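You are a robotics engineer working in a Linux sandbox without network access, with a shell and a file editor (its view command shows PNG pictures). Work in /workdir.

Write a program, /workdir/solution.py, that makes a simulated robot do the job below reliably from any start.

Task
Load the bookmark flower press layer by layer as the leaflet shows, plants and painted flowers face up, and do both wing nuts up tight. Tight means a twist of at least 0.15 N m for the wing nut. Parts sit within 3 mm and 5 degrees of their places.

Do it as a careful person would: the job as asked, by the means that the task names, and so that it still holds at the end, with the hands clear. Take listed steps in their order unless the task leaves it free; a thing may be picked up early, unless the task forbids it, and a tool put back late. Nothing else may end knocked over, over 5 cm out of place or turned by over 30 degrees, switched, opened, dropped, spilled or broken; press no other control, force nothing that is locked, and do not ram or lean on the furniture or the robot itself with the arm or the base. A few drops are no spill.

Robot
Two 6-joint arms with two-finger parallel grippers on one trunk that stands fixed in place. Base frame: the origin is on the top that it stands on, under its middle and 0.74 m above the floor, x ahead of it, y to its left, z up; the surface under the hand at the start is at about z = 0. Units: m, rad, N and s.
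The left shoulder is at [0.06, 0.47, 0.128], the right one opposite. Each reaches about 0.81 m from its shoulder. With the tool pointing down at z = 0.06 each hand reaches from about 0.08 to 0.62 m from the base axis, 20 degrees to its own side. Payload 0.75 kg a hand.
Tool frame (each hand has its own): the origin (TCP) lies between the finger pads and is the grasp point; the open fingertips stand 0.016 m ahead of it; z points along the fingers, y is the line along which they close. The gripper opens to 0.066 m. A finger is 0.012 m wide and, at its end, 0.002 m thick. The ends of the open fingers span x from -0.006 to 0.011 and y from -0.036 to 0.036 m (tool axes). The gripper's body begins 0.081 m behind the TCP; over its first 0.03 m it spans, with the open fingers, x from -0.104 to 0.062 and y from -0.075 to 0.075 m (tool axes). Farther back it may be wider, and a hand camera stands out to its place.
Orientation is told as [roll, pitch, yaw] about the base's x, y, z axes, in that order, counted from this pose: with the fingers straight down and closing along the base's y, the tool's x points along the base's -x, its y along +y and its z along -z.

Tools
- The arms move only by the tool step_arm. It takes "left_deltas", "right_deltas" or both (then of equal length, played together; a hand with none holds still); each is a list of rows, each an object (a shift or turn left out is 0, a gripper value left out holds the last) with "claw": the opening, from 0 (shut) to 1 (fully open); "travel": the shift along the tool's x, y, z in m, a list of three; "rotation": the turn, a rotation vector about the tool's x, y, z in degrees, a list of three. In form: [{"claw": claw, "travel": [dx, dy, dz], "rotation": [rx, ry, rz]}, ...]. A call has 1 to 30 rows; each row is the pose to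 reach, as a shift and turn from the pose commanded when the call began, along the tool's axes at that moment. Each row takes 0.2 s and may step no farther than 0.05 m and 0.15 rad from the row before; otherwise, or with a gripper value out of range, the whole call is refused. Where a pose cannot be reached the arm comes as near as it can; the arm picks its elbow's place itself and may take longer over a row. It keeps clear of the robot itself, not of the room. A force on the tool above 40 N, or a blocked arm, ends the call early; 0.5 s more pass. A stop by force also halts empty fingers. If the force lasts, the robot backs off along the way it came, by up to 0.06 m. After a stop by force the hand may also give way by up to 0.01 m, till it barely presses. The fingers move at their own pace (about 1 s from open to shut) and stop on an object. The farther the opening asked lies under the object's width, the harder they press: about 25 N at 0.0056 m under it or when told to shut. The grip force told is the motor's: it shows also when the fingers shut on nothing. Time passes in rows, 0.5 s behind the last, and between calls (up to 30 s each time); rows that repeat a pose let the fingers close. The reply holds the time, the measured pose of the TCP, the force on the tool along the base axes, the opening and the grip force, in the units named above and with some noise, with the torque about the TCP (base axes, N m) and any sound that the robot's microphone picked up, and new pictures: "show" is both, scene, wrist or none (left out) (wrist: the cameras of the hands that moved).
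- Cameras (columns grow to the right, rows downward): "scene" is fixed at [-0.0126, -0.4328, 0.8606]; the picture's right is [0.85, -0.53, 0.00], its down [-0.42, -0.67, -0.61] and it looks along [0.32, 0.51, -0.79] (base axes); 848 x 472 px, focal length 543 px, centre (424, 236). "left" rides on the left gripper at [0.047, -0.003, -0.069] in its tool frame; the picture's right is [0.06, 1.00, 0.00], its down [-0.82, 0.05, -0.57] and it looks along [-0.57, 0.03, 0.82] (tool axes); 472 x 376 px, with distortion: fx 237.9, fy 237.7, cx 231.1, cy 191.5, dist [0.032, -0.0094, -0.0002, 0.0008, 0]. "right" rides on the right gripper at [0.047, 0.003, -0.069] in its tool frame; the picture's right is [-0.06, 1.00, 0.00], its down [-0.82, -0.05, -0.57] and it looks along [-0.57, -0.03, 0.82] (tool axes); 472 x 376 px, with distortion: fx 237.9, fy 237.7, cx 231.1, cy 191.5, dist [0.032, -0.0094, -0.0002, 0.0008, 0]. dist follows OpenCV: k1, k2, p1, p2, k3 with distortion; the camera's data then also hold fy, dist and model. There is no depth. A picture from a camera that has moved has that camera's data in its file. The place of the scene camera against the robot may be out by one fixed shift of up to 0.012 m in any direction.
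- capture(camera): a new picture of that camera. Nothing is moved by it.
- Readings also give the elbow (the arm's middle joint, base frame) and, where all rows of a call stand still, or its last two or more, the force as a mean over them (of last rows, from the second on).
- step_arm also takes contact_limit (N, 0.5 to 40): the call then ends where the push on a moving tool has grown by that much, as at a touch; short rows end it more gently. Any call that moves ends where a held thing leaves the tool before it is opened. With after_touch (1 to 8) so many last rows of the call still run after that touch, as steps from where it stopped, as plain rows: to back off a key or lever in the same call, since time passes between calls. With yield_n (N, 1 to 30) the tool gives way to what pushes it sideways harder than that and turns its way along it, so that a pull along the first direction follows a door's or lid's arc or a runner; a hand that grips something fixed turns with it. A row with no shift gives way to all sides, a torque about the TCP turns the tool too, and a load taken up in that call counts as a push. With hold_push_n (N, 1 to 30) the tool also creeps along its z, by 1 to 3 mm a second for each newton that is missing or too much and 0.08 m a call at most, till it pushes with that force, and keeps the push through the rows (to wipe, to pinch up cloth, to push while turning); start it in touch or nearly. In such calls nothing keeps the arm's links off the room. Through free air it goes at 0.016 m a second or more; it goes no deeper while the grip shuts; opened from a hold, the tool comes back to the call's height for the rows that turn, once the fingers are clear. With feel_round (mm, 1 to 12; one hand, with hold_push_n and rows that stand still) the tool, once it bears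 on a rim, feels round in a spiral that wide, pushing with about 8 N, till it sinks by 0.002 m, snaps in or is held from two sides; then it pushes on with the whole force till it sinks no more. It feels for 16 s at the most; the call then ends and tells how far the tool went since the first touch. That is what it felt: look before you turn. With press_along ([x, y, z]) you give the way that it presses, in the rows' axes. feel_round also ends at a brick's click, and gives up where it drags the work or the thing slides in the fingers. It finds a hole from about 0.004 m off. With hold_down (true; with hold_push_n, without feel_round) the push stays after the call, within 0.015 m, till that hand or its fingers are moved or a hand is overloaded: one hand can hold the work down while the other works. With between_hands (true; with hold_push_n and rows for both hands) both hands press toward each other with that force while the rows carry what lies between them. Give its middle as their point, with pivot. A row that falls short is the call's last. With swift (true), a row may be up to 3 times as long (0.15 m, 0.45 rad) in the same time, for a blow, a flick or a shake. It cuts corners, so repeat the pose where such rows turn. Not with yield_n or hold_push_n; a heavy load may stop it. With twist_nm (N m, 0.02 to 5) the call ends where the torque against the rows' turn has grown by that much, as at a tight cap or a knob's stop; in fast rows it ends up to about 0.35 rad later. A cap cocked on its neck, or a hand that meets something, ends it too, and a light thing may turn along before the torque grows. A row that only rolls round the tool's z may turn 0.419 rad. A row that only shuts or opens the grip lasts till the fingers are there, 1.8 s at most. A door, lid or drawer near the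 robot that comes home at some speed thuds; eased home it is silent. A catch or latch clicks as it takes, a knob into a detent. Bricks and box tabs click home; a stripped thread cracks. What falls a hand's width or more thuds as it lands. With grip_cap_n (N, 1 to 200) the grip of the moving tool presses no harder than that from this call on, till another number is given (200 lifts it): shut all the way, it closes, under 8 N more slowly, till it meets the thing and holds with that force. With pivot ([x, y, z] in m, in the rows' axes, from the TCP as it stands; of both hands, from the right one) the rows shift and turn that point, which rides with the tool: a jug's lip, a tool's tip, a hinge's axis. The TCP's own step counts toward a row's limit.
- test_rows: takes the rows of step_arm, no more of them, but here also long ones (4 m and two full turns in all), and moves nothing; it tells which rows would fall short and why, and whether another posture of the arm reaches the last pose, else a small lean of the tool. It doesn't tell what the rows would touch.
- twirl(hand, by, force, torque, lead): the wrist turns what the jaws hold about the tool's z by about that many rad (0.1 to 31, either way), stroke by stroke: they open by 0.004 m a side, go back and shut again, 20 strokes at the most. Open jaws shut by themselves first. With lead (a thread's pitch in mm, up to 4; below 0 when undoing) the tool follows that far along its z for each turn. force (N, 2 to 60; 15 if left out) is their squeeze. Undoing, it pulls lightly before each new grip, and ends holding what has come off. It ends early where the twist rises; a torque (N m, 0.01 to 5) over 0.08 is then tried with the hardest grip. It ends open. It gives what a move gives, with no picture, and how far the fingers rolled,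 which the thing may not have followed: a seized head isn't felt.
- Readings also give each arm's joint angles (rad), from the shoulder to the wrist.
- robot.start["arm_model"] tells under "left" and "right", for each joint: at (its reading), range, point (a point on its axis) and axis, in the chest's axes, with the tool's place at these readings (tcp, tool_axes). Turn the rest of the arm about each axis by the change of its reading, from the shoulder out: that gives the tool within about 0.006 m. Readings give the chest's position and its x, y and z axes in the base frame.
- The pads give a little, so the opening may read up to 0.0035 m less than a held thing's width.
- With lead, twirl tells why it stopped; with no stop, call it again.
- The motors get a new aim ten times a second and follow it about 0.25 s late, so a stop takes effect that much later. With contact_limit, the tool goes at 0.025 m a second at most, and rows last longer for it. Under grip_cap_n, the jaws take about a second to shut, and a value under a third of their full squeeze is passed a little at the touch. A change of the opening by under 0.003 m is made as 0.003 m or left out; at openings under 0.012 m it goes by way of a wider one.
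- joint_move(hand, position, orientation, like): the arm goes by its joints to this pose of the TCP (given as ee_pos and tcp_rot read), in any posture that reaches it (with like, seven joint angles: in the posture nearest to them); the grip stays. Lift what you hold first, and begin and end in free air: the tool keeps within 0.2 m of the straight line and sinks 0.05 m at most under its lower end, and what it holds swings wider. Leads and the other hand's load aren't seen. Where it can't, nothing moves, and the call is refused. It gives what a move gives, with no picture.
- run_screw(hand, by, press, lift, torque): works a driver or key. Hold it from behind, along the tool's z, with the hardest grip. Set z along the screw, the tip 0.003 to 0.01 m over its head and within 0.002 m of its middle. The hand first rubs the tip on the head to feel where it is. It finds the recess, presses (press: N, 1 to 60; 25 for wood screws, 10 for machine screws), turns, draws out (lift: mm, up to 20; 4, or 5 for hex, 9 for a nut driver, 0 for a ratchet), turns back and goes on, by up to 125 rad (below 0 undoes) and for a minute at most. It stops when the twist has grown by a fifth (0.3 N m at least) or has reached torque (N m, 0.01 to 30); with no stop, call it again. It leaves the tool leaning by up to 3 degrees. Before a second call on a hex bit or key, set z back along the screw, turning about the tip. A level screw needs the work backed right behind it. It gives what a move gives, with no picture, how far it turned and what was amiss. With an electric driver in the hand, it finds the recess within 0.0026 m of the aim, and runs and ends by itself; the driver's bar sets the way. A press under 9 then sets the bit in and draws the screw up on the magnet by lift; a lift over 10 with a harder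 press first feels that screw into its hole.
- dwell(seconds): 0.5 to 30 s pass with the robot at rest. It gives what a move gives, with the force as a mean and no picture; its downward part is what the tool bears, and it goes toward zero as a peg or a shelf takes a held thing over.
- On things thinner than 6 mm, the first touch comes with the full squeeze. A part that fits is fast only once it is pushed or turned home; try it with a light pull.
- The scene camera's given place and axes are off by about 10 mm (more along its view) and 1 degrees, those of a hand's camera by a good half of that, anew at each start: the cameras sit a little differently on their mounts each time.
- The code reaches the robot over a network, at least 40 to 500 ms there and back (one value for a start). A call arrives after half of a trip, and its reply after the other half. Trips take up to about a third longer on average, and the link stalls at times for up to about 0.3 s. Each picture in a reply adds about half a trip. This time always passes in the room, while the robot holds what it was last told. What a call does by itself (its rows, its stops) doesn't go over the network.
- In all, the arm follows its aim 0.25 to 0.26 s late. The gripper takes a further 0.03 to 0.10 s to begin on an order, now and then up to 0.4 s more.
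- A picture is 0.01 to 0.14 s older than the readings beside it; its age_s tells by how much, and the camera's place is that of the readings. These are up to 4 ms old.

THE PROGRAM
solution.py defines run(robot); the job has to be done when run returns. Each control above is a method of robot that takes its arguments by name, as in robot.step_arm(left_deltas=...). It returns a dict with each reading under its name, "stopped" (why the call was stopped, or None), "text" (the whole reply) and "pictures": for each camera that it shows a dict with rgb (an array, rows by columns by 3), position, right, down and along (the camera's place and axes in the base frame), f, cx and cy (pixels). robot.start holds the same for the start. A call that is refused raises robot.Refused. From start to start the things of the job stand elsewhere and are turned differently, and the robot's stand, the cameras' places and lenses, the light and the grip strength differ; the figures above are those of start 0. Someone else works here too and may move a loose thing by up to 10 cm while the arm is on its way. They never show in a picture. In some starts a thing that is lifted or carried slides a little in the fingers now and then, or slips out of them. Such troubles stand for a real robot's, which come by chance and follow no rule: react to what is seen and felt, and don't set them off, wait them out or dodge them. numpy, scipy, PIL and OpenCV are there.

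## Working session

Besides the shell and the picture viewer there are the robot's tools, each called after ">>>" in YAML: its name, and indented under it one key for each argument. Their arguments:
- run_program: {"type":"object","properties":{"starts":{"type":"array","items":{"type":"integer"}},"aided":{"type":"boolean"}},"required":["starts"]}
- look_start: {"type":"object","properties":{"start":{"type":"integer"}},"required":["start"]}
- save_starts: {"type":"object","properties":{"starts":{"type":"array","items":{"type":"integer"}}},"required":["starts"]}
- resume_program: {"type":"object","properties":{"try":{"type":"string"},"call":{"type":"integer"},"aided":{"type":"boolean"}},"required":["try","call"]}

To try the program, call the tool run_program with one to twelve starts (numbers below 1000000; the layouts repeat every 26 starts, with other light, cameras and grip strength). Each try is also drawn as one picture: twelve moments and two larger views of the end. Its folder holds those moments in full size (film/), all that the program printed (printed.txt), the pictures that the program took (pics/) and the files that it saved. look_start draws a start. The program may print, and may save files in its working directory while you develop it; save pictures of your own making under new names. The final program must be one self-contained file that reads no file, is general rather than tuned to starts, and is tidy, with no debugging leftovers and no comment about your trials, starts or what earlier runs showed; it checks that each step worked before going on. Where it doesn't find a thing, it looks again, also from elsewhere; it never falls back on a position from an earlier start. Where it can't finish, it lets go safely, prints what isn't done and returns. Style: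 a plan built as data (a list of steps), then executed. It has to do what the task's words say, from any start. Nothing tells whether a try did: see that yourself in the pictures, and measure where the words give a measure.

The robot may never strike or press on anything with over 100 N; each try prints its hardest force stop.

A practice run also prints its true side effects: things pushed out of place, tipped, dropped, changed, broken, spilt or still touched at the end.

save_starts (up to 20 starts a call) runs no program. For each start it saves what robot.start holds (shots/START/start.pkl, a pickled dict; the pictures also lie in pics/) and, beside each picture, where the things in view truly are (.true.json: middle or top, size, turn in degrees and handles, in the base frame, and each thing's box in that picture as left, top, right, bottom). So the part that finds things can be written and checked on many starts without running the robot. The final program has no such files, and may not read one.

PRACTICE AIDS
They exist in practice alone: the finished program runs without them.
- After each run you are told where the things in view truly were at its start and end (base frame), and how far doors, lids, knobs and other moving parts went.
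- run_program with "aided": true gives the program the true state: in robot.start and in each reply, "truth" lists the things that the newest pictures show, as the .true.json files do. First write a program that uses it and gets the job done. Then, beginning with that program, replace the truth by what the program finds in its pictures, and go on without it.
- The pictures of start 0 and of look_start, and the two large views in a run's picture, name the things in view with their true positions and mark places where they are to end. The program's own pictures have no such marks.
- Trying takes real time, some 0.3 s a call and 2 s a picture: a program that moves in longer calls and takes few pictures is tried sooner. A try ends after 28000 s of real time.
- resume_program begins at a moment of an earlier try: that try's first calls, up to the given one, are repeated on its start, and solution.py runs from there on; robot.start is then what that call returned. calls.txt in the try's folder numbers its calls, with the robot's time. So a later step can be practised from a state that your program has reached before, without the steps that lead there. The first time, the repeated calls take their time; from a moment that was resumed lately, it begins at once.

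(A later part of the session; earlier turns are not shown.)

```bash
cd /workdir && ls && wc -l src/*.py && cat build.sh && cat src/f_find.py
```

```text
build.sh
dev.py
ed.py
exp
fake.py
pics
runs
shots
solution.py
src
start0
t.py
t1.py
t10.py
t11.py
t12.py
t13.py
t14.py
t15.py
t16.py
t17.py
t18.py
t2.py
t3.py
t4.py
t5.py
t6.py
t7.py
t8.py
t9.py
tab.py
timing.py
tmp
tr.py
v.py
   142 src/a_geom.py
   115 src/b_view.py
   118 src/c_grid.py
   285 src/d_edges.py
   115 src/e_nut.py
   264 src/f_find.py
    49 src/g_room.py
   376 src/h_arm.py
   473 src/m_job.py
   216 src/n_nuts.py
   252 src/o_screw.py
    77 src/w_debug.py
    67 src/z_main.py
  2549 total
#!/bin/bash
cat /workdir/src/[a-w]_*.py ${1:-/workdir/src/z_main.py} > /workdir/solution.py


# ---------------------------------------------------------------- finding parts

SHAPES = {'card': STRIP, 'pansy sheet': STRIP, 'blotter': STRIP, 'fern sheet': STRIP,
          'top board': BOARD, 'base': BASE, 'washer': WASHER, 'wing nut': NUT}
RAIL_TOP, BOARD_TOP = 0.017, 0.058
ON_MAT = np.array([0.01, 0.01, 1e-5, 1e-4, 1e-4, 0.1])


class Part:
    """A thing that was seen: what it is, its pose over the mat, and the picture that showed it."""

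    def __init__(self, kind, pose, view, guesses=()):
        self.kind, self.pose, self.view, self.guesses = kind, pose, view, list(guesses)
        self.shape = SHAPES[kind]

    @property
    def middle(self):
        return apply(self.pose, np.mean(self.shape.box, 0))


def materials(rgb):
    """Masks of what the colours may be made of."""
    shape = rgb.shape[:-1]
    hsv = cv2.cvtColor(np.asarray(rgb, np.float32).reshape(-1, 1, 3) / 255, cv2.COLOR_RGB2HSV).reshape(*shape, 3)
    hue, colour, light = hsv[..., 0], hsv[..., 1], hsv[..., 2]

    def hues(low, high):
        return (hue - low) % 360 < high - low

    return {'ground': is_mat(rgb) | (is_table(rgb) & (colour > 0.1) & (colour < 0.4)),
            'wood': hues(20, 42) & (colour > 0.28) & (colour < 0.7) & (light > 0.3),
            'pink': hues(310, 370) & (colour > 0.14) & (colour < 0.42) & (light > 0.45),
            'white': (colour < 0.21) & (light > 0.55),
            'grey': (colour < 0.22) & (light > 0.25),
            'green': hues(75, 150) & (colour > 0.28),
            'violet': hues(250, 345) & (colour > 0.42) & (light > 0.3),
            'brass': hues(39, 68) & (colour > 0.62) & (light > 0.14),
            'paint': (hues(-15, 14) | hues(45, 65)) & (colour > 0.6) & (light > 0.4)}


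class TopView:
    """A picture laid out flat at one height, as seen from above."""

    def __init__(self, view, z, step, reach):
        height = view.pose[2, 3] - z
        self.middle = view.pose[:2, 3] + 0.8 * height * view.pose[:2, 2]
        self.step, self.size = step, 2 * int(min(reach, 2.2 * height) / step)
        self.spots = self.place(np.stack(np.meshgrid(*[np.arange(self.size)] * 2), -1))
        points = np.concatenate([self.spots, np.full((self.size, self.size, 1), z)], -1)
        pixels = view.project(points).astype(np.float32)
        self.rgb = cv2.remap(view.rgb, pixels[..., 0], pixels[..., 1], cv2.INTER_LINEAR)
        self.clear = view.clear(pixels) & (apply(inverse(view.pose), points)[..., 2] > 0.02)
        self.clear &= np.linalg.norm(self.spots - view.pose[:2, 3], axis=-1) < 2.6 * height

    def place(self, cells):
        return self.middle + (np.asarray(cells) - self.size / 2) * self.step

    def oblongs(self, evidence, half):
        """Places and yaws of oblongs of this size; evidence is above zero on them and below it on the ground."""
        image = np.dstack([evidence, np.maximum(evidence, 0)]).astype(np.float32) * self.clear[..., None]
        inner = tuple(int(n) | 1 for n in 2 * half / self.step)
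        outer = tuple(n + 2 * int(0.008 / self.step) for n in inner)
        best, yaws = np.zeros(evidence.shape, np.float32), np.zeros(evidence.shape)
        for yaw in range(0, 180, 5):
            matrix = cv2.getRotationMatrix2D((self.size / 2, self.size / 2), yaw, 1)
            turned = cv2.warpAffine(image, matrix, evidence.shape)
            inside = cv2.boxFilter(turned, -1, inner, normalize=False, borderType=cv2.BORDER_CONSTANT)
            around = cv2.boxFilter(turned[..., 1], -1, outer, normalize=False, borderType=cv2.BORDER_CONSTANT)
            score = (inside[..., 0] - 1.5 * (around - inside[..., 1])) / np.prod(inner)
            score = cv2.warpAffine(score, matrix, evidence.shape, flags=cv2.WARP_INVERSE_MAP | cv2.INTER_LINEAR)
            yaws[score > best] = np.radians(yaw)
            best = np.maximum(best, score)
        found = []
        while best.max() > 0.25 and len(found) < 5:
            at = np.unravel_index(best.argmax(), best.shape)
            found.append((*self.spots[at], yaws[at]))
            local = (self.spots - self.spots[at]) @ turn([0, 0, yaws[at]])[:2, :2]
            best[(np.abs(local) < half * [1.7, 1.5]).all(-1)] = 0
        return found


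def shares_on(view, points):
    """How much of the points shows, and the shares of the materials there."""
    pixels = view.project(points)
    shown = view.clear(pixels) & (apply(inverse(view.pose), points)[:, 2] > 0.02)
    masks = materials(sample(view.rgb, pixels))
    return shown.mean(), {name: (mask & shown).sum() / max(shown.sum(), 1) for name, mask in masks.items()}


def is_grained(view, pose):
    """Whether a slab's face is streaked along its length, as wood is and card is not."""
    x, y = np.meshgrid(np.linspace(-0.06, 0.06, 32), np.linspace(-0.021, 0.021, 15), indexing='ij')
    pixels = view.project(apply(pose, np.stack([x, y, 0 * x], -1))).reshape(8, 4, 15, 2)
    whole = view.clear(pixels).all((1, 2))
    if whole.sum() < 3:
        return False
    profiles = np.log(sample(view.rgb, pixels[whole]).sum(-1).mean(1) + 1).T
    smooth = np.vander(y[0], 3) @ np.polyfit(y[0], profiles, 2)
    return np.median((profiles - smooth).std(0)) > 0.035


def slab_kind(view, pose):
    """What a slab is, told by its face; None where too little of it shows."""
    shown, share = shares_on(view, apply(pose, STRIP.face()))
    if shown < 0.5:
        return None
    if share['pink'] > 0.75:
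        return 'blotter'
    if share['white'] > 0.35 and max(share['green'], share['violet']) > 0.04:
        return 'fern sheet' if share['green'] > share['violet'] else 'pansy sheet'
    if share['wood'] > 0.5 and share['paint'] > 0.05:
        return 'top board'
    return 'card' if share['wood'] > 0.8 else None


def has_bolts(view, pose, stack_top):
    """Whether a slab at this pose has the bolts standing on it."""
    press = flat_frame(*pose[:2, 3], BASE_TOP, yaw_of(pose))
    looks = [shares_on(view, apply(press, shaft)) for shaft in Bolts(stack_top).shafts()]
    return any(shown > 0.5 and share['grey'] > 0.6 for shown, share in looks)


def fit_lying(views, shape, guess):
    """The pose of a flat part that lies still, laid level where it is so, and the share of its outline that fits."""
    pose, share, cover = fit_outline(views, shape, guess, np.array([0.01, 0.01, 0.008, 0.08, 0.08, 0.1]))
    levels = np.array([BOARD_TOP, RAIL_TOP, MAT_TOP, 0.0]) + shape.height
    level = levels[np.abs(levels - pose[2, 3]).argmin()]
    if abs(level - pose[2, 3]) < 0.002 + 3 * np.sqrt(cover[2, 2]):
        eye = views[0].pose[:3, 3]
        middle = eye + (pose[:3, 3] - eye) * (level - eye[2]) / (pose[2, 3] - eye[2])
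        flat, flat_share, _ = fit_outline(views, shape, flat_frame(*middle, yaw_of(pose)),
                                          np.array([0.005, 0.005, 1e-5, 1e-4, 1e-4, 0.05]), (5, 3, 2, 1.5))
        if flat_share > share - 0.08:
            return flat, flat_share
    return pose, share


def fit_leaning(views, shape, guess):
    """Like fit_lying, but a washer may also lean steeply against something."""
    pose, share = fit_lying(views, shape, guess)
    if shape is not WASHER or share > 0.88:
        return pose, share
    spread = np.array([0.01, 0.01, 0.008, 0.4, 0.4, 0.4])
    fits = [fit_outline(views, shape, frame(turn(0.7 * way), guess[:3, 3]), spread)[:2] for way in circle(6)[0]]
    leaning = max(fits, key=lambda fit: fit[1])
    return leaning if leaning[1] > share + 0.12 and leaning[0][2, 2] > 0.1 else (pose, share)


def fit_held(view, shape, held):
    """How a part sits in the fingers, searched from how it sat before, and the share of its outline that fits."""
    pinch = frame(None, (0.003, 0, 0.011))
    if shape is WASHER:
        spread, pitches, enough = np.array([0.001, 0.001, 0.001, 0.03, 0.2, 0.02]), (0, -0.3, 0.3, -0.6, 0.6), 0.9
    else:
        spread, pitches, enough = np.array([0.004, 0.001, 0.005, 0.03, 0.06, 0.02]), (0, 0.12, -0.12, 0.26, -0.26), 0.7
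    fits = []
    for slide in ((0, 0, 0), (0, 0, 0.003), (-0.006, 0, 0.002), (0.006, 0, 0.002)):
        for pitch in pitches:
            guess = view.tool @ pinch @ frame(turn([0, pitch, 0]), slide) @ inverse(pinch) @ held
            pose, share, _ = fit_outline([view], shape, guess, spread * (1 + any(slide)), (8, 4, 2, 1.5), view.tool)
            fits.append((inverse(view.tool) @ pose, share))
            if share > enough:
                break
        best = max(fits, key=lambda fit: fit[1] - 0.15 * angle_between(fit[0][:3, 2], held[:3, 2]))
        if best[1] > 0.7:
            break
    return best


def slab_guesses(view, z):
    above = TopView(view, z, 0.002, 0.42)
    masks = materials(above.rgb)
    faces = (masks['wood'] | masks['paint'], masks['pink'], masks['white'] | masks['green'] | masks['violet'])
    return [flat_frame(x, y, z, yaw) for face in faces
            for x, y, yaw in above.oblongs(1.0 * face - (masks['ground'] & ~face), STRIP.half + 0.001)]


def find_slabs(view, floor):
    """The boards and sheets that a picture shows lying at about this height."""
    parts = []
    for guess in slab_guesses(view, floor + 0.008):
        kind = slab_kind(view, guess)
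        if kind is None:
            continue
        pose, share = fit_lying([view], SHAPES[kind], guess)
        if share > 0.6 and -0.002 < pose[2, 3] < 0.09 and slab_kind(view, pose) == kind:
            if kind != 'card' or not is_grained(view, pose):
                parts.append(Part(kind, pose, view))
    return parts


def find_presses(view, kind, stack_top):
    """The poses at which a picture shows the press with this kind of layer on top."""
    for guess in slab_guesses(view, stack_top):
        if slab_kind(view, guess) == ('card' if kind == 'base' else kind):
            pose, share, _ = fit_outline([view], SHAPES[kind], guess, ON_MAT)
            if share > 0.5 and has_bolts(view, pose, stack_top):
                yield flat_frame(*pose[:2, 3], BASE_TOP, np.pi / 2 + wrap(yaw_of(pose) - np.pi / 2, np.pi))


def find_washers(view, floor, fit=fit_lying, least=0.55):
    above = TopView(view, floor + 0.004, 0.001, 0.25)
    grey = np.float32(materials(above.rgb)['grey'] & ~is_table(above.rgb) & above.clear)
    radius = np.hypot(*np.meshgrid(*[np.arange(-16, 17)] * 2))
    face, around = (radius > 4) & (radius < 8.6), (radius > 12) & (radius < 16)
    score = cv2.filter2D(grey, -1, np.float32(face / face.sum() - around / around.sum()))
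    parts = []
    for _ in range(6):
        at = np.unravel_index(score.argmax(), score.shape)
        if score[at] < least:
            break
        score[np.linalg.norm(above.spots - above.spots[at], axis=-1) < 0.015] = 0
        pose, share = fit([view], WASHER, flat_frame(*above.spots[at], floor + 0.004, 0))
        if share > 0.6 and -0.004 < pose[2, 3] < 0.07:
            parts.append(Part('washer', pose, view))
    return parts


def find_leaning_washers(view, floor):
    return find_washers(view, floor, fit_leaning, 0.3)


NUT_SPREAD = np.array([0.006, 0.006, 0.006, 0.3, 0.3, 0.3])


def brass_blobs(view):
    """For each patch of brass its pixels: as they are, and with the pale glare that adjoins them."""
    soft = cv2.GaussianBlur(view.rgb, (0, 0), 0.7)
    brass = materials(soft)['brass'] & (view.hidden == 0)
    patches, count = ndimage.label(ndimage.binary_dilation(brass, iterations=2))
    warm, _ = ndimage.label(brass | ((brassiness(soft) > 0.2) & (view.hidden == 0)))
    for number in range(1, count + 1):
        patch = brass & (patches == number)
        if patch.sum() >= 15:
            yield [np.argwhere(mask)[:, ::-1].astype(float) for mask in (patch, np.isin(warm, warm[patch]))]


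def fit_nut(views, guesses):
    """The best of the fits from these guesses: the pose and the share of its outline that fits."""
    fits = [fit_outline(views, NUT, guess, NUT_SPREAD, (6, 4, 3, 2, 2))[:2] for guess in guesses]
    return max(fits, key=lambda fit: fit[1], default=(None, 0.0))


def is_brass(view, pose):
    """Whether the picture is brass-coloured where a nut at this pose would show."""
    colours = view.rgb[(NUT.mask(view, pose) > 0) & (view.hidden == 0)]
    least = np.where(brassiness(colours) > 0.6, 0.57, 0.645)
    yellow = (colours[:, 1] - colours[:, 2] > least * (colours[:, 0] - colours[:, 2])) & (brassiness(colours) > 0.2)
    return len(colours) > 20 and yellow.mean() > 0.45


def find_nuts(view, floor):
    parts = []
    for blobs in brass_blobs(view):
        if np.linalg.norm(view.on_level(blobs[0].mean(0), floor) - view.pose[:3, 3]) < 0.42:
            guesses = [guess for blob in blobs for guess in NUT.guesses(view, blob, floor, 4)]
            pose, share = fit_nut([view], guesses)
            if share > 0.55 and is_brass(view, pose):
                parts.append((share, Part('wing nut', pose, view, guesses)))
    parts = [part for _, part in sorted(parts, key=lambda found: -found[0])]
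    return [part for rank, part in enumerate(parts)
            if all(np.linalg.norm(part.middle - better.middle) > 0.015 for better in parts[:rank])]
```

```bash
cd /workdir && cat src/a_geom.py src/b_view.py && cat exp/e17.py exp/t_drop.py
```

```text
import copy
import itertools
import os
import pickle

import cv2
import numpy as np
from scipy import ndimage
from scipy.spatial.transform import Rotation


# ---------------------------------------------------------------- geometry

TOOL_DOWN = np.diag([-1.0, 1.0, -1.0])
FULL_GAP = 0.066
TIP = 0.016


def unit(v):
    v = np.asarray(v, float)
    return v / np.maximum(np.linalg.norm(v, axis=-1, keepdims=True), 1e-12)


def turn(vector):
    return Rotation.from_rotvec(vector).as_matrix()


def turn_of(matrix):
    return Rotation.from_matrix(matrix[:3, :3]).as_rotvec()


def frame(rotation=None, origin=(0.0, 0.0, 0.0)):
    pose = np.eye(4)
    if rotation is not None:
        pose[:3, :3] = rotation
    pose[:3, 3] = origin
    return pose


def flat_frame(x, y, z, yaw):
    return frame(turn([0.0, 0.0, yaw]), (x, y, z))


def shifted(pose, shift):
    return frame(pose[:3, :3], pose[:3, 3] + shift)


def inverse(pose):
    return frame(pose[:3, :3].T, -pose[:3, :3].T @ pose[:3, 3])


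def apply(pose, points):
    return np.asarray(points, float) @ pose[:3, :3].T + pose[:3, 3]


def nudged(pose, change):
    """The pose shifted by change[:3] and turned about its own origin by change[3:], in the outer axes."""
    return frame(turn(change[3:]) @ pose[:3, :3], pose[:3, 3] + change[:3])


def difference(pose, other):
    """The change that nudges other into pose."""
    return np.r_[pose[:3, 3] - other[:3, 3], turn_of(pose[:3, :3] @ other[:3, :3].T)]


def yaw_of(pose):
    return float(np.arctan2(pose[1, 0], pose[0, 0]))


def wrap(angle, period=2 * np.pi):
    return (angle + period / 2) % period - period / 2


def angle_between(a, b):
    return float(np.arccos(np.clip(unit(a) @ unit(b), -1.0, 1.0)))


def robust_fit(residuals, state, update, steps, scales, prior=None):
    """Gauss-Newton with a Cauchy loss; gives the state and its covariance.

    residuals(state) are the errors, update(state, change) moves the state, steps are small
    changes for the derivatives, scales are the loss widths of the successive rounds and
    prior(state) gives further errors, which are not made robust.
    """
    size = len(steps)
    normal = np.eye(size)
    for scale in scales:
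        nearby = [update(state, change) for change in np.diag(steps)]
        error = residuals(state)
        slope = np.stack([residuals(s) - error for s in nearby], 1) / steps
        weight = 1.0 / (1.0 + (error / scale) ** 2)
        normal = slope.T @ (slope * weight[:, None]) + 1e-9 * np.eye(size)
        pull = slope.T @ (weight * error)
        if prior is not None:
            error = prior(state)
            slope = np.stack([prior(s) - error for s in nearby], 1) / steps
            normal += slope.T @ slope
            pull += slope.T @ error
        state = update(state, -np.linalg.solve(normal, pull))
    return state, np.linalg.inv(normal)


POSE_STEPS = np.array([1e-5, 1e-5, 1e-5, 1e-4, 1e-4, 1e-4])


class Chain:
    """Kinematics of one arm, in the base frame."""

    JOINTS = [0, 1, 3, 4, 5, 6]

    def __init__(self, model, chest):
        self.home = np.array(model['at'])[self.JOINTS]
        self.limits = np.array(model['range'])[self.JOINTS]
        self.points = apply(chest, np.array(model['point'])[self.JOINTS])
        self.axes = unit(np.array(model['axis'])[self.JOINTS]) @ chest[:3, :3].T
        axes = Rotation.from_matrix(np.array(model['tool_axes']).T).as_matrix()
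        self.tool = chest @ frame(axes, model['tcp'])

    def links(self, joints):
        """The tool's pose, and a point and the direction of each joint's axis."""
        moved, lines = np.eye(4), []
        for point, axis, rotation in zip(self.points, self.axes, turn(self.axes * (joints - self.home)[:, None])):
            lines.append((apply(moved, point), moved[:3, :3] @ axis))
            moved = moved @ frame(rotation, point - rotation @ point)
        return (moved @ self.tool, *np.array(lines).transpose(1, 0, 2))

    def forward(self, joints):
        return self.links(joints)[0]

    def solve(self, target, joints):
        """The joints for a tool pose, searched from the given ones; None where there are none."""
        joints = np.array(joints, float)
        for _ in range(60):
            pose, points, axes = self.links(joints)
            slope = np.hstack([np.cross(axes, pose[:3, 3] - points), axes]).T
            error = difference(target, pose)
            if np.abs(error).max() < 2e-6:
                return joints
            change = slope.T @ np.linalg.solve(slope @ slope.T + 1e-6 * np.eye(6), error)
            joints += change * min(1.0, 0.35 / np.abs(change).max())
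            joints[:5] = np.clip(joints[:5], self.limits[:5, 0], self.limits[:5, 1])
        return None


# ---------------------------------------------------------------- pictures

class View:
    """One picture with its lens; pose is the camera's frame (right, down, along) on the mat."""

    def __init__(self, picture, tint=(1.0, 1.0, 1.0)):
        self.rgb = np.minimum(np.asarray(picture['rgb'])[..., :3] / tint, 255 / max(tint)).astype(np.float32)
        self.height, self.width = self.rgb.shape[:2]
        self.focal = np.array([picture['f'], picture.get('fy', picture['f'])], float)
        self.centre = np.array([picture['cx'], picture['cy']], float) - 0.5
        self.dist = np.array(picture.get('dist', np.zeros(5)), float)
        axes = np.array([picture['right'], picture['down'], picture['along']], float).T
        self.told = frame(Rotation.from_matrix(axes).as_matrix(), picture['position'])
        self.pose = self.told
        self.hidden = np.zeros((self.height, self.width), np.uint8)

    def copy(self):
        twin = copy.copy(self)
        twin.hidden = self.hidden.copy()
        return twin

    def _distort(self, xy):
        k1, k2, p1, p2, k3 = self.dist
        x, y = xy[..., 0], xy[..., 1]
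        r2 = np.minimum(x * x + y * y, 2.5)
        gain = 1 + r2 * (k1 + r2 * (k2 + r2 * k3))
        return np.stack([x * gain + 2 * p1 * x * y + p2 * (r2 + 2 * x * x),
                         y * gain + p1 * (r2 + 2 * y * y) + 2 * p2 * x * y], -1)

    def pixels(self, points):
        """Where points given in the camera's frame show."""
        points = np.asarray(points, float)
        return self._distort(points[..., :2] / np.maximum(points[..., 2:], 1e-3)) * self.focal + self.centre

    def project(self, points):
        return self.pixels(apply(inverse(self.pose), points))

    def rays(self, pixels):
        """Directions in the camera's frame, with a depth of one."""
        seen = (np.asarray(pixels, float) - self.centre) / self.focal
        xy = seen.copy()
        for _ in range(5):
            xy += seen - self._distort(xy)
        return np.concatenate([xy, np.ones_like(xy[..., :1])], -1)

    def on_level(self, pixels, z):
        rays = self.rays(pixels) @ self.pose[:3, :3].T
        return self.pose[:3, 3] + rays * (z - self.pose[2, 3]) / np.minimum(rays[..., 2:], -1e-3)

    def inside(self, pixels, margin=2):
        return ((pixels >= margin) & (pixels <= [self.width - 1 - margin, self.height - 1 - margin])).all(-1)

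    def clear(self, pixels):
        """Which pixels lie in the picture and are not hidden."""
        at = np.clip(np.round(pixels), 0, [self.width - 1, self.height - 1]).astype(int)
        return self.inside(pixels) & (self.hidden[at[..., 1], at[..., 0]] == 0)

    def hide(self, outline, margin=3):
        corners = np.round(np.clip(outline, -3000, 3000)).astype(np.int32)
        cv2.fillPoly(self.hidden, [corners], 1)
        cv2.polylines(self.hidden, [corners], True, 1, 2 * margin)


def sample(image, pixels):
    """Bilinear reading of an image at pixel places of any shape."""
    where = [pixels[..., 1], pixels[..., 0]]
    if image.ndim == 2:
        return ndimage.map_coordinates(image, where, output=np.float32, order=1, mode='nearest')
    return np.stack([sample(image[..., k], pixels) for k in range(image.shape[2])], -1)


def blueness(rgb):
    return (rgb[..., 2] - rgb[..., 0]) / (rgb[..., 2] + rgb[..., 0] + 20.0)


def is_mat(rgb):
    return (blueness(rgb) > 0.2) & (rgb[..., 2] > 1.1 * rgb[..., 1]) & (rgb[..., 1] > 1.15 * rgb[..., 0])


def is_table(rgb):
    return (rgb[..., 1] > 1.07 * rgb[..., 0]) & (rgb[..., 1] > 1.0 * rgb[..., 2]) & (rgb[..., 2] > 0.75 * rgb[..., 1])


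def colour_cast(picture):
    """By what factors a camera tints red, green and blue, told by the table's pale green."""
    red, green, blue = np.asarray(picture['rgb'], float)[..., :3].reshape(-1, 3).T
    table = (red > 0.6 * green) & (red < 0.92 * green) & (blue > 0.65 * green) & (blue < 1.03 * green)
    table &= (green > 70) & (green < 250)
    if table.sum() < 2000:
        return np.ones(3)
    ratios = np.median(np.c_[red, green, blue][table] / green[table, None], 0)
    return np.clip(ratios / [0.8, 1.0, 0.88], 0.88, 1.12)


def line_points(view):
    """Points on the mat's thin pale lines, with the direction across the line at each."""
    image = view.rgb[..., 0] + 0.5 * view.rgb[..., 1]
    dx, dy, dxx, dxy, dyy = (ndimage.gaussian_filter(image, 1.2, order=order)
                             for order in ((0, 1), (1, 0), (0, 2), (1, 1), (2, 0)))
    bend = (dxx + dyy) / 2 - np.hypot((dxx - dyy) / 2, dxy)
    rows, cols = np.nonzero(bend < -1.3)
    at = rows, cols
    angle = 0.5 * np.arctan2(2 * dxy[at], dxx[at] - dyy[at]) + np.pi / 2
    across = np.stack([np.cos(angle), np.sin(angle)], 1)
    offset = -(dx[at] * across[:, 0] + dy[at] * across[:, 1]) / bend[at]
    points = np.stack([cols, rows], 1) + offset[:, None] * across
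    keep = (np.abs(offset) < 0.55) & view.inside(points, 4) & (dxx[at] + dyy[at] - bend[at] > 0.4 * bend[at])
    points, across = points[keep], across[keep]
    soft = cv2.GaussianBlur(view.rgb, (0, 0), 0.8)
    one, two = sample(soft, points + 4 * across), sample(soft, points - 4 * across)
    keep = (np.minimum(blueness(one), blueness(two)) > 0.17) & (np.minimum(one[:, 2], two[:, 2]) > 35)
    keep &= np.abs(one[:, 2] - two[:, 2]) < 0.12 * (one[:, 2] + two[:, 2])
    return points[keep], across[keep]
import sys,time
sys.path.insert(0,'/workdir')
from dev import *
def d(p): return '%s n%s'%(np.round(p[:3,3]*1e3,1),np.round(p[:3,2],2))
for r,ns in (('022_start3',(28,33,42,43)),('022_start5',(21,26,27,39)),('022_start9',(28,29))):
    V=[vload('runs/'+r,n) for n in ns]; P=[]
    for n,v in zip(ns,V):
        t=time.time(); ps=find_leaning_washers(v,.0125); print(r,n,[d(p.pose) for p in ps],'%.1fs'%(time.time()-t))
        P.append([p.pose for p in ps if np.linalg.norm(p.pose[:2,3]-[-.104,-.035])<.012])
    for i in range(len(V)-1):
        if P[i+1]:
            p,s=fit_leaning(V[i:i+2],WASHER,P[i+1][0]); print('   pair',ns[i:i+2],d(p),'%.2f'%s)
import re
for run in sorted(glob.glob('runs/021_*')):
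    L=open(run+'/trace.txt').read().split('\n')
    for i,l in enumerate(L):
        if 'grasp washer' in l:
            n=int(re.search(r' v(\d+) ',L[i-1]).group(1)); V=[vload(run,n-1),vload(run,n)]
            pos=np.array([float(x) for x in re.search(r'\[(.*?)\]',l).group(1).split()])/1e3
            p,s=fit_leaning(V,WASHER,frame(None,pos)); ps=find_leaning_washers(V[0],.0125)
            print(run[-7:],d(p),'%.2f'%s,[d(q.pose) for q in ps if q.pose[2,2]<.99 or abs(q.pose[0,3]+.115)>.002])


# ---------------------------------------------------------------- the job

RIGHT, LEFT = -1, 1

PLAN = [
    ('lay', 'card', 0),
    ('lay', 'pansy sheet', 0),
    ('lay', 'blotter', 0),
    ('lay', 'card', 0),
    ('lay', 'fern sheet', 0),
    ('lay', 'blotter', 0),
    ('lay', 'top board', 0),
    ('lay', 'washer', RIGHT),
    ('lay', 'washer', LEFT),
    ('fasten', 'wing nut', RIGHT),
    ('fasten', 'wing nut', LEFT),
]


class Job(Fastener):
    """Carries the steps out, and takes a step up again after a mishap."""

    TRIES = 10

    def free_hands(self):
        """Puts down what is still held, then opens the hands and lifts them."""
        grasp, self.carried = self.carried, None
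        if grasp is not None and grasp.holds:
            self.put_back(grasp)
        self.let_go()

    def carry_out(self, action, kind, end):
        self.missed = []
        for attempt in range(self.TRIES):
            try:
                self.retrying = attempt > 0
                if self.retrying:
                    self.free_hands()
                return getattr(self, action)(kind, end)
            except Trouble as trouble:
                trace('TROUBLE', trouble)
                show_truth('')
                print(f'{kind}: {trouble}')
        raise Trouble(f'the {kind} did not go into its place')


class Test(Job):
    dropped = None

    def thread(self, grasp, shape, end):
        key = (len(self.stack), len(self.washers))
        if key != self.dropped:
            self.dropped = key
            arm, rng = grasp.arm, self.rng
            goal = self.seat(arm, shape, end, BOLT_TOP + 0.015) @ inverse(grasp.held)
            share = rng.uniform(0, 0.45) if not (shape is WASHER and end > 0) else rng.uniform(0.8, 0.92)
            where = arm.pose[:3, 3] + share * (goal - arm.pose)[:3, 3]
            where[2] = rng.uniform(0.06, 0.11) if share < 0.5 else 0.1
            if shape is not WASHER:
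                where[:2] = arm.pose[:2, 3] + rng.uniform(-0.02, 0.02, 2) + (where - arm.pose[:3, 3])[:2] * (shape is BOARD)
            arm.go(frame(arm.pose[:3, :3], np.r_[arm.pose[:2, 3], where[2]]), frame(arm.pose[:3, :3], where))
            arm.grip(grasp.opening)
            arm.look()
            raise Trouble('test drop')
        return super().thread(grasp, shape, end)


def run(robot):
    job = Test(robot)
    job.rng = np.random.default_rng(int(robot.start['pictures']['left']['rgb'].sum()))
    PLAN[:] = PLAN[6:9]
    left = list(PLAN)
    try:
        job.calibrate()
        while left:
            trace('=== STEP', left[0])
            job.carry_out(*left[0])
            show_truth('press', left[0][1])
            left.pop(0)
            save_state(job, len(PLAN) - len(left))
    except Trouble as trouble:
        print(f'Stopped, since {trouble}. Not done:', ', '.join(f'{action} {kind}' for action, kind, _ in left))
    try:
        job.free_hands()
        for arm in job.arms:
            job.rest(arm)
    except Trouble as trouble:
        print(f'The hands may not be clear: {trouble}')
```

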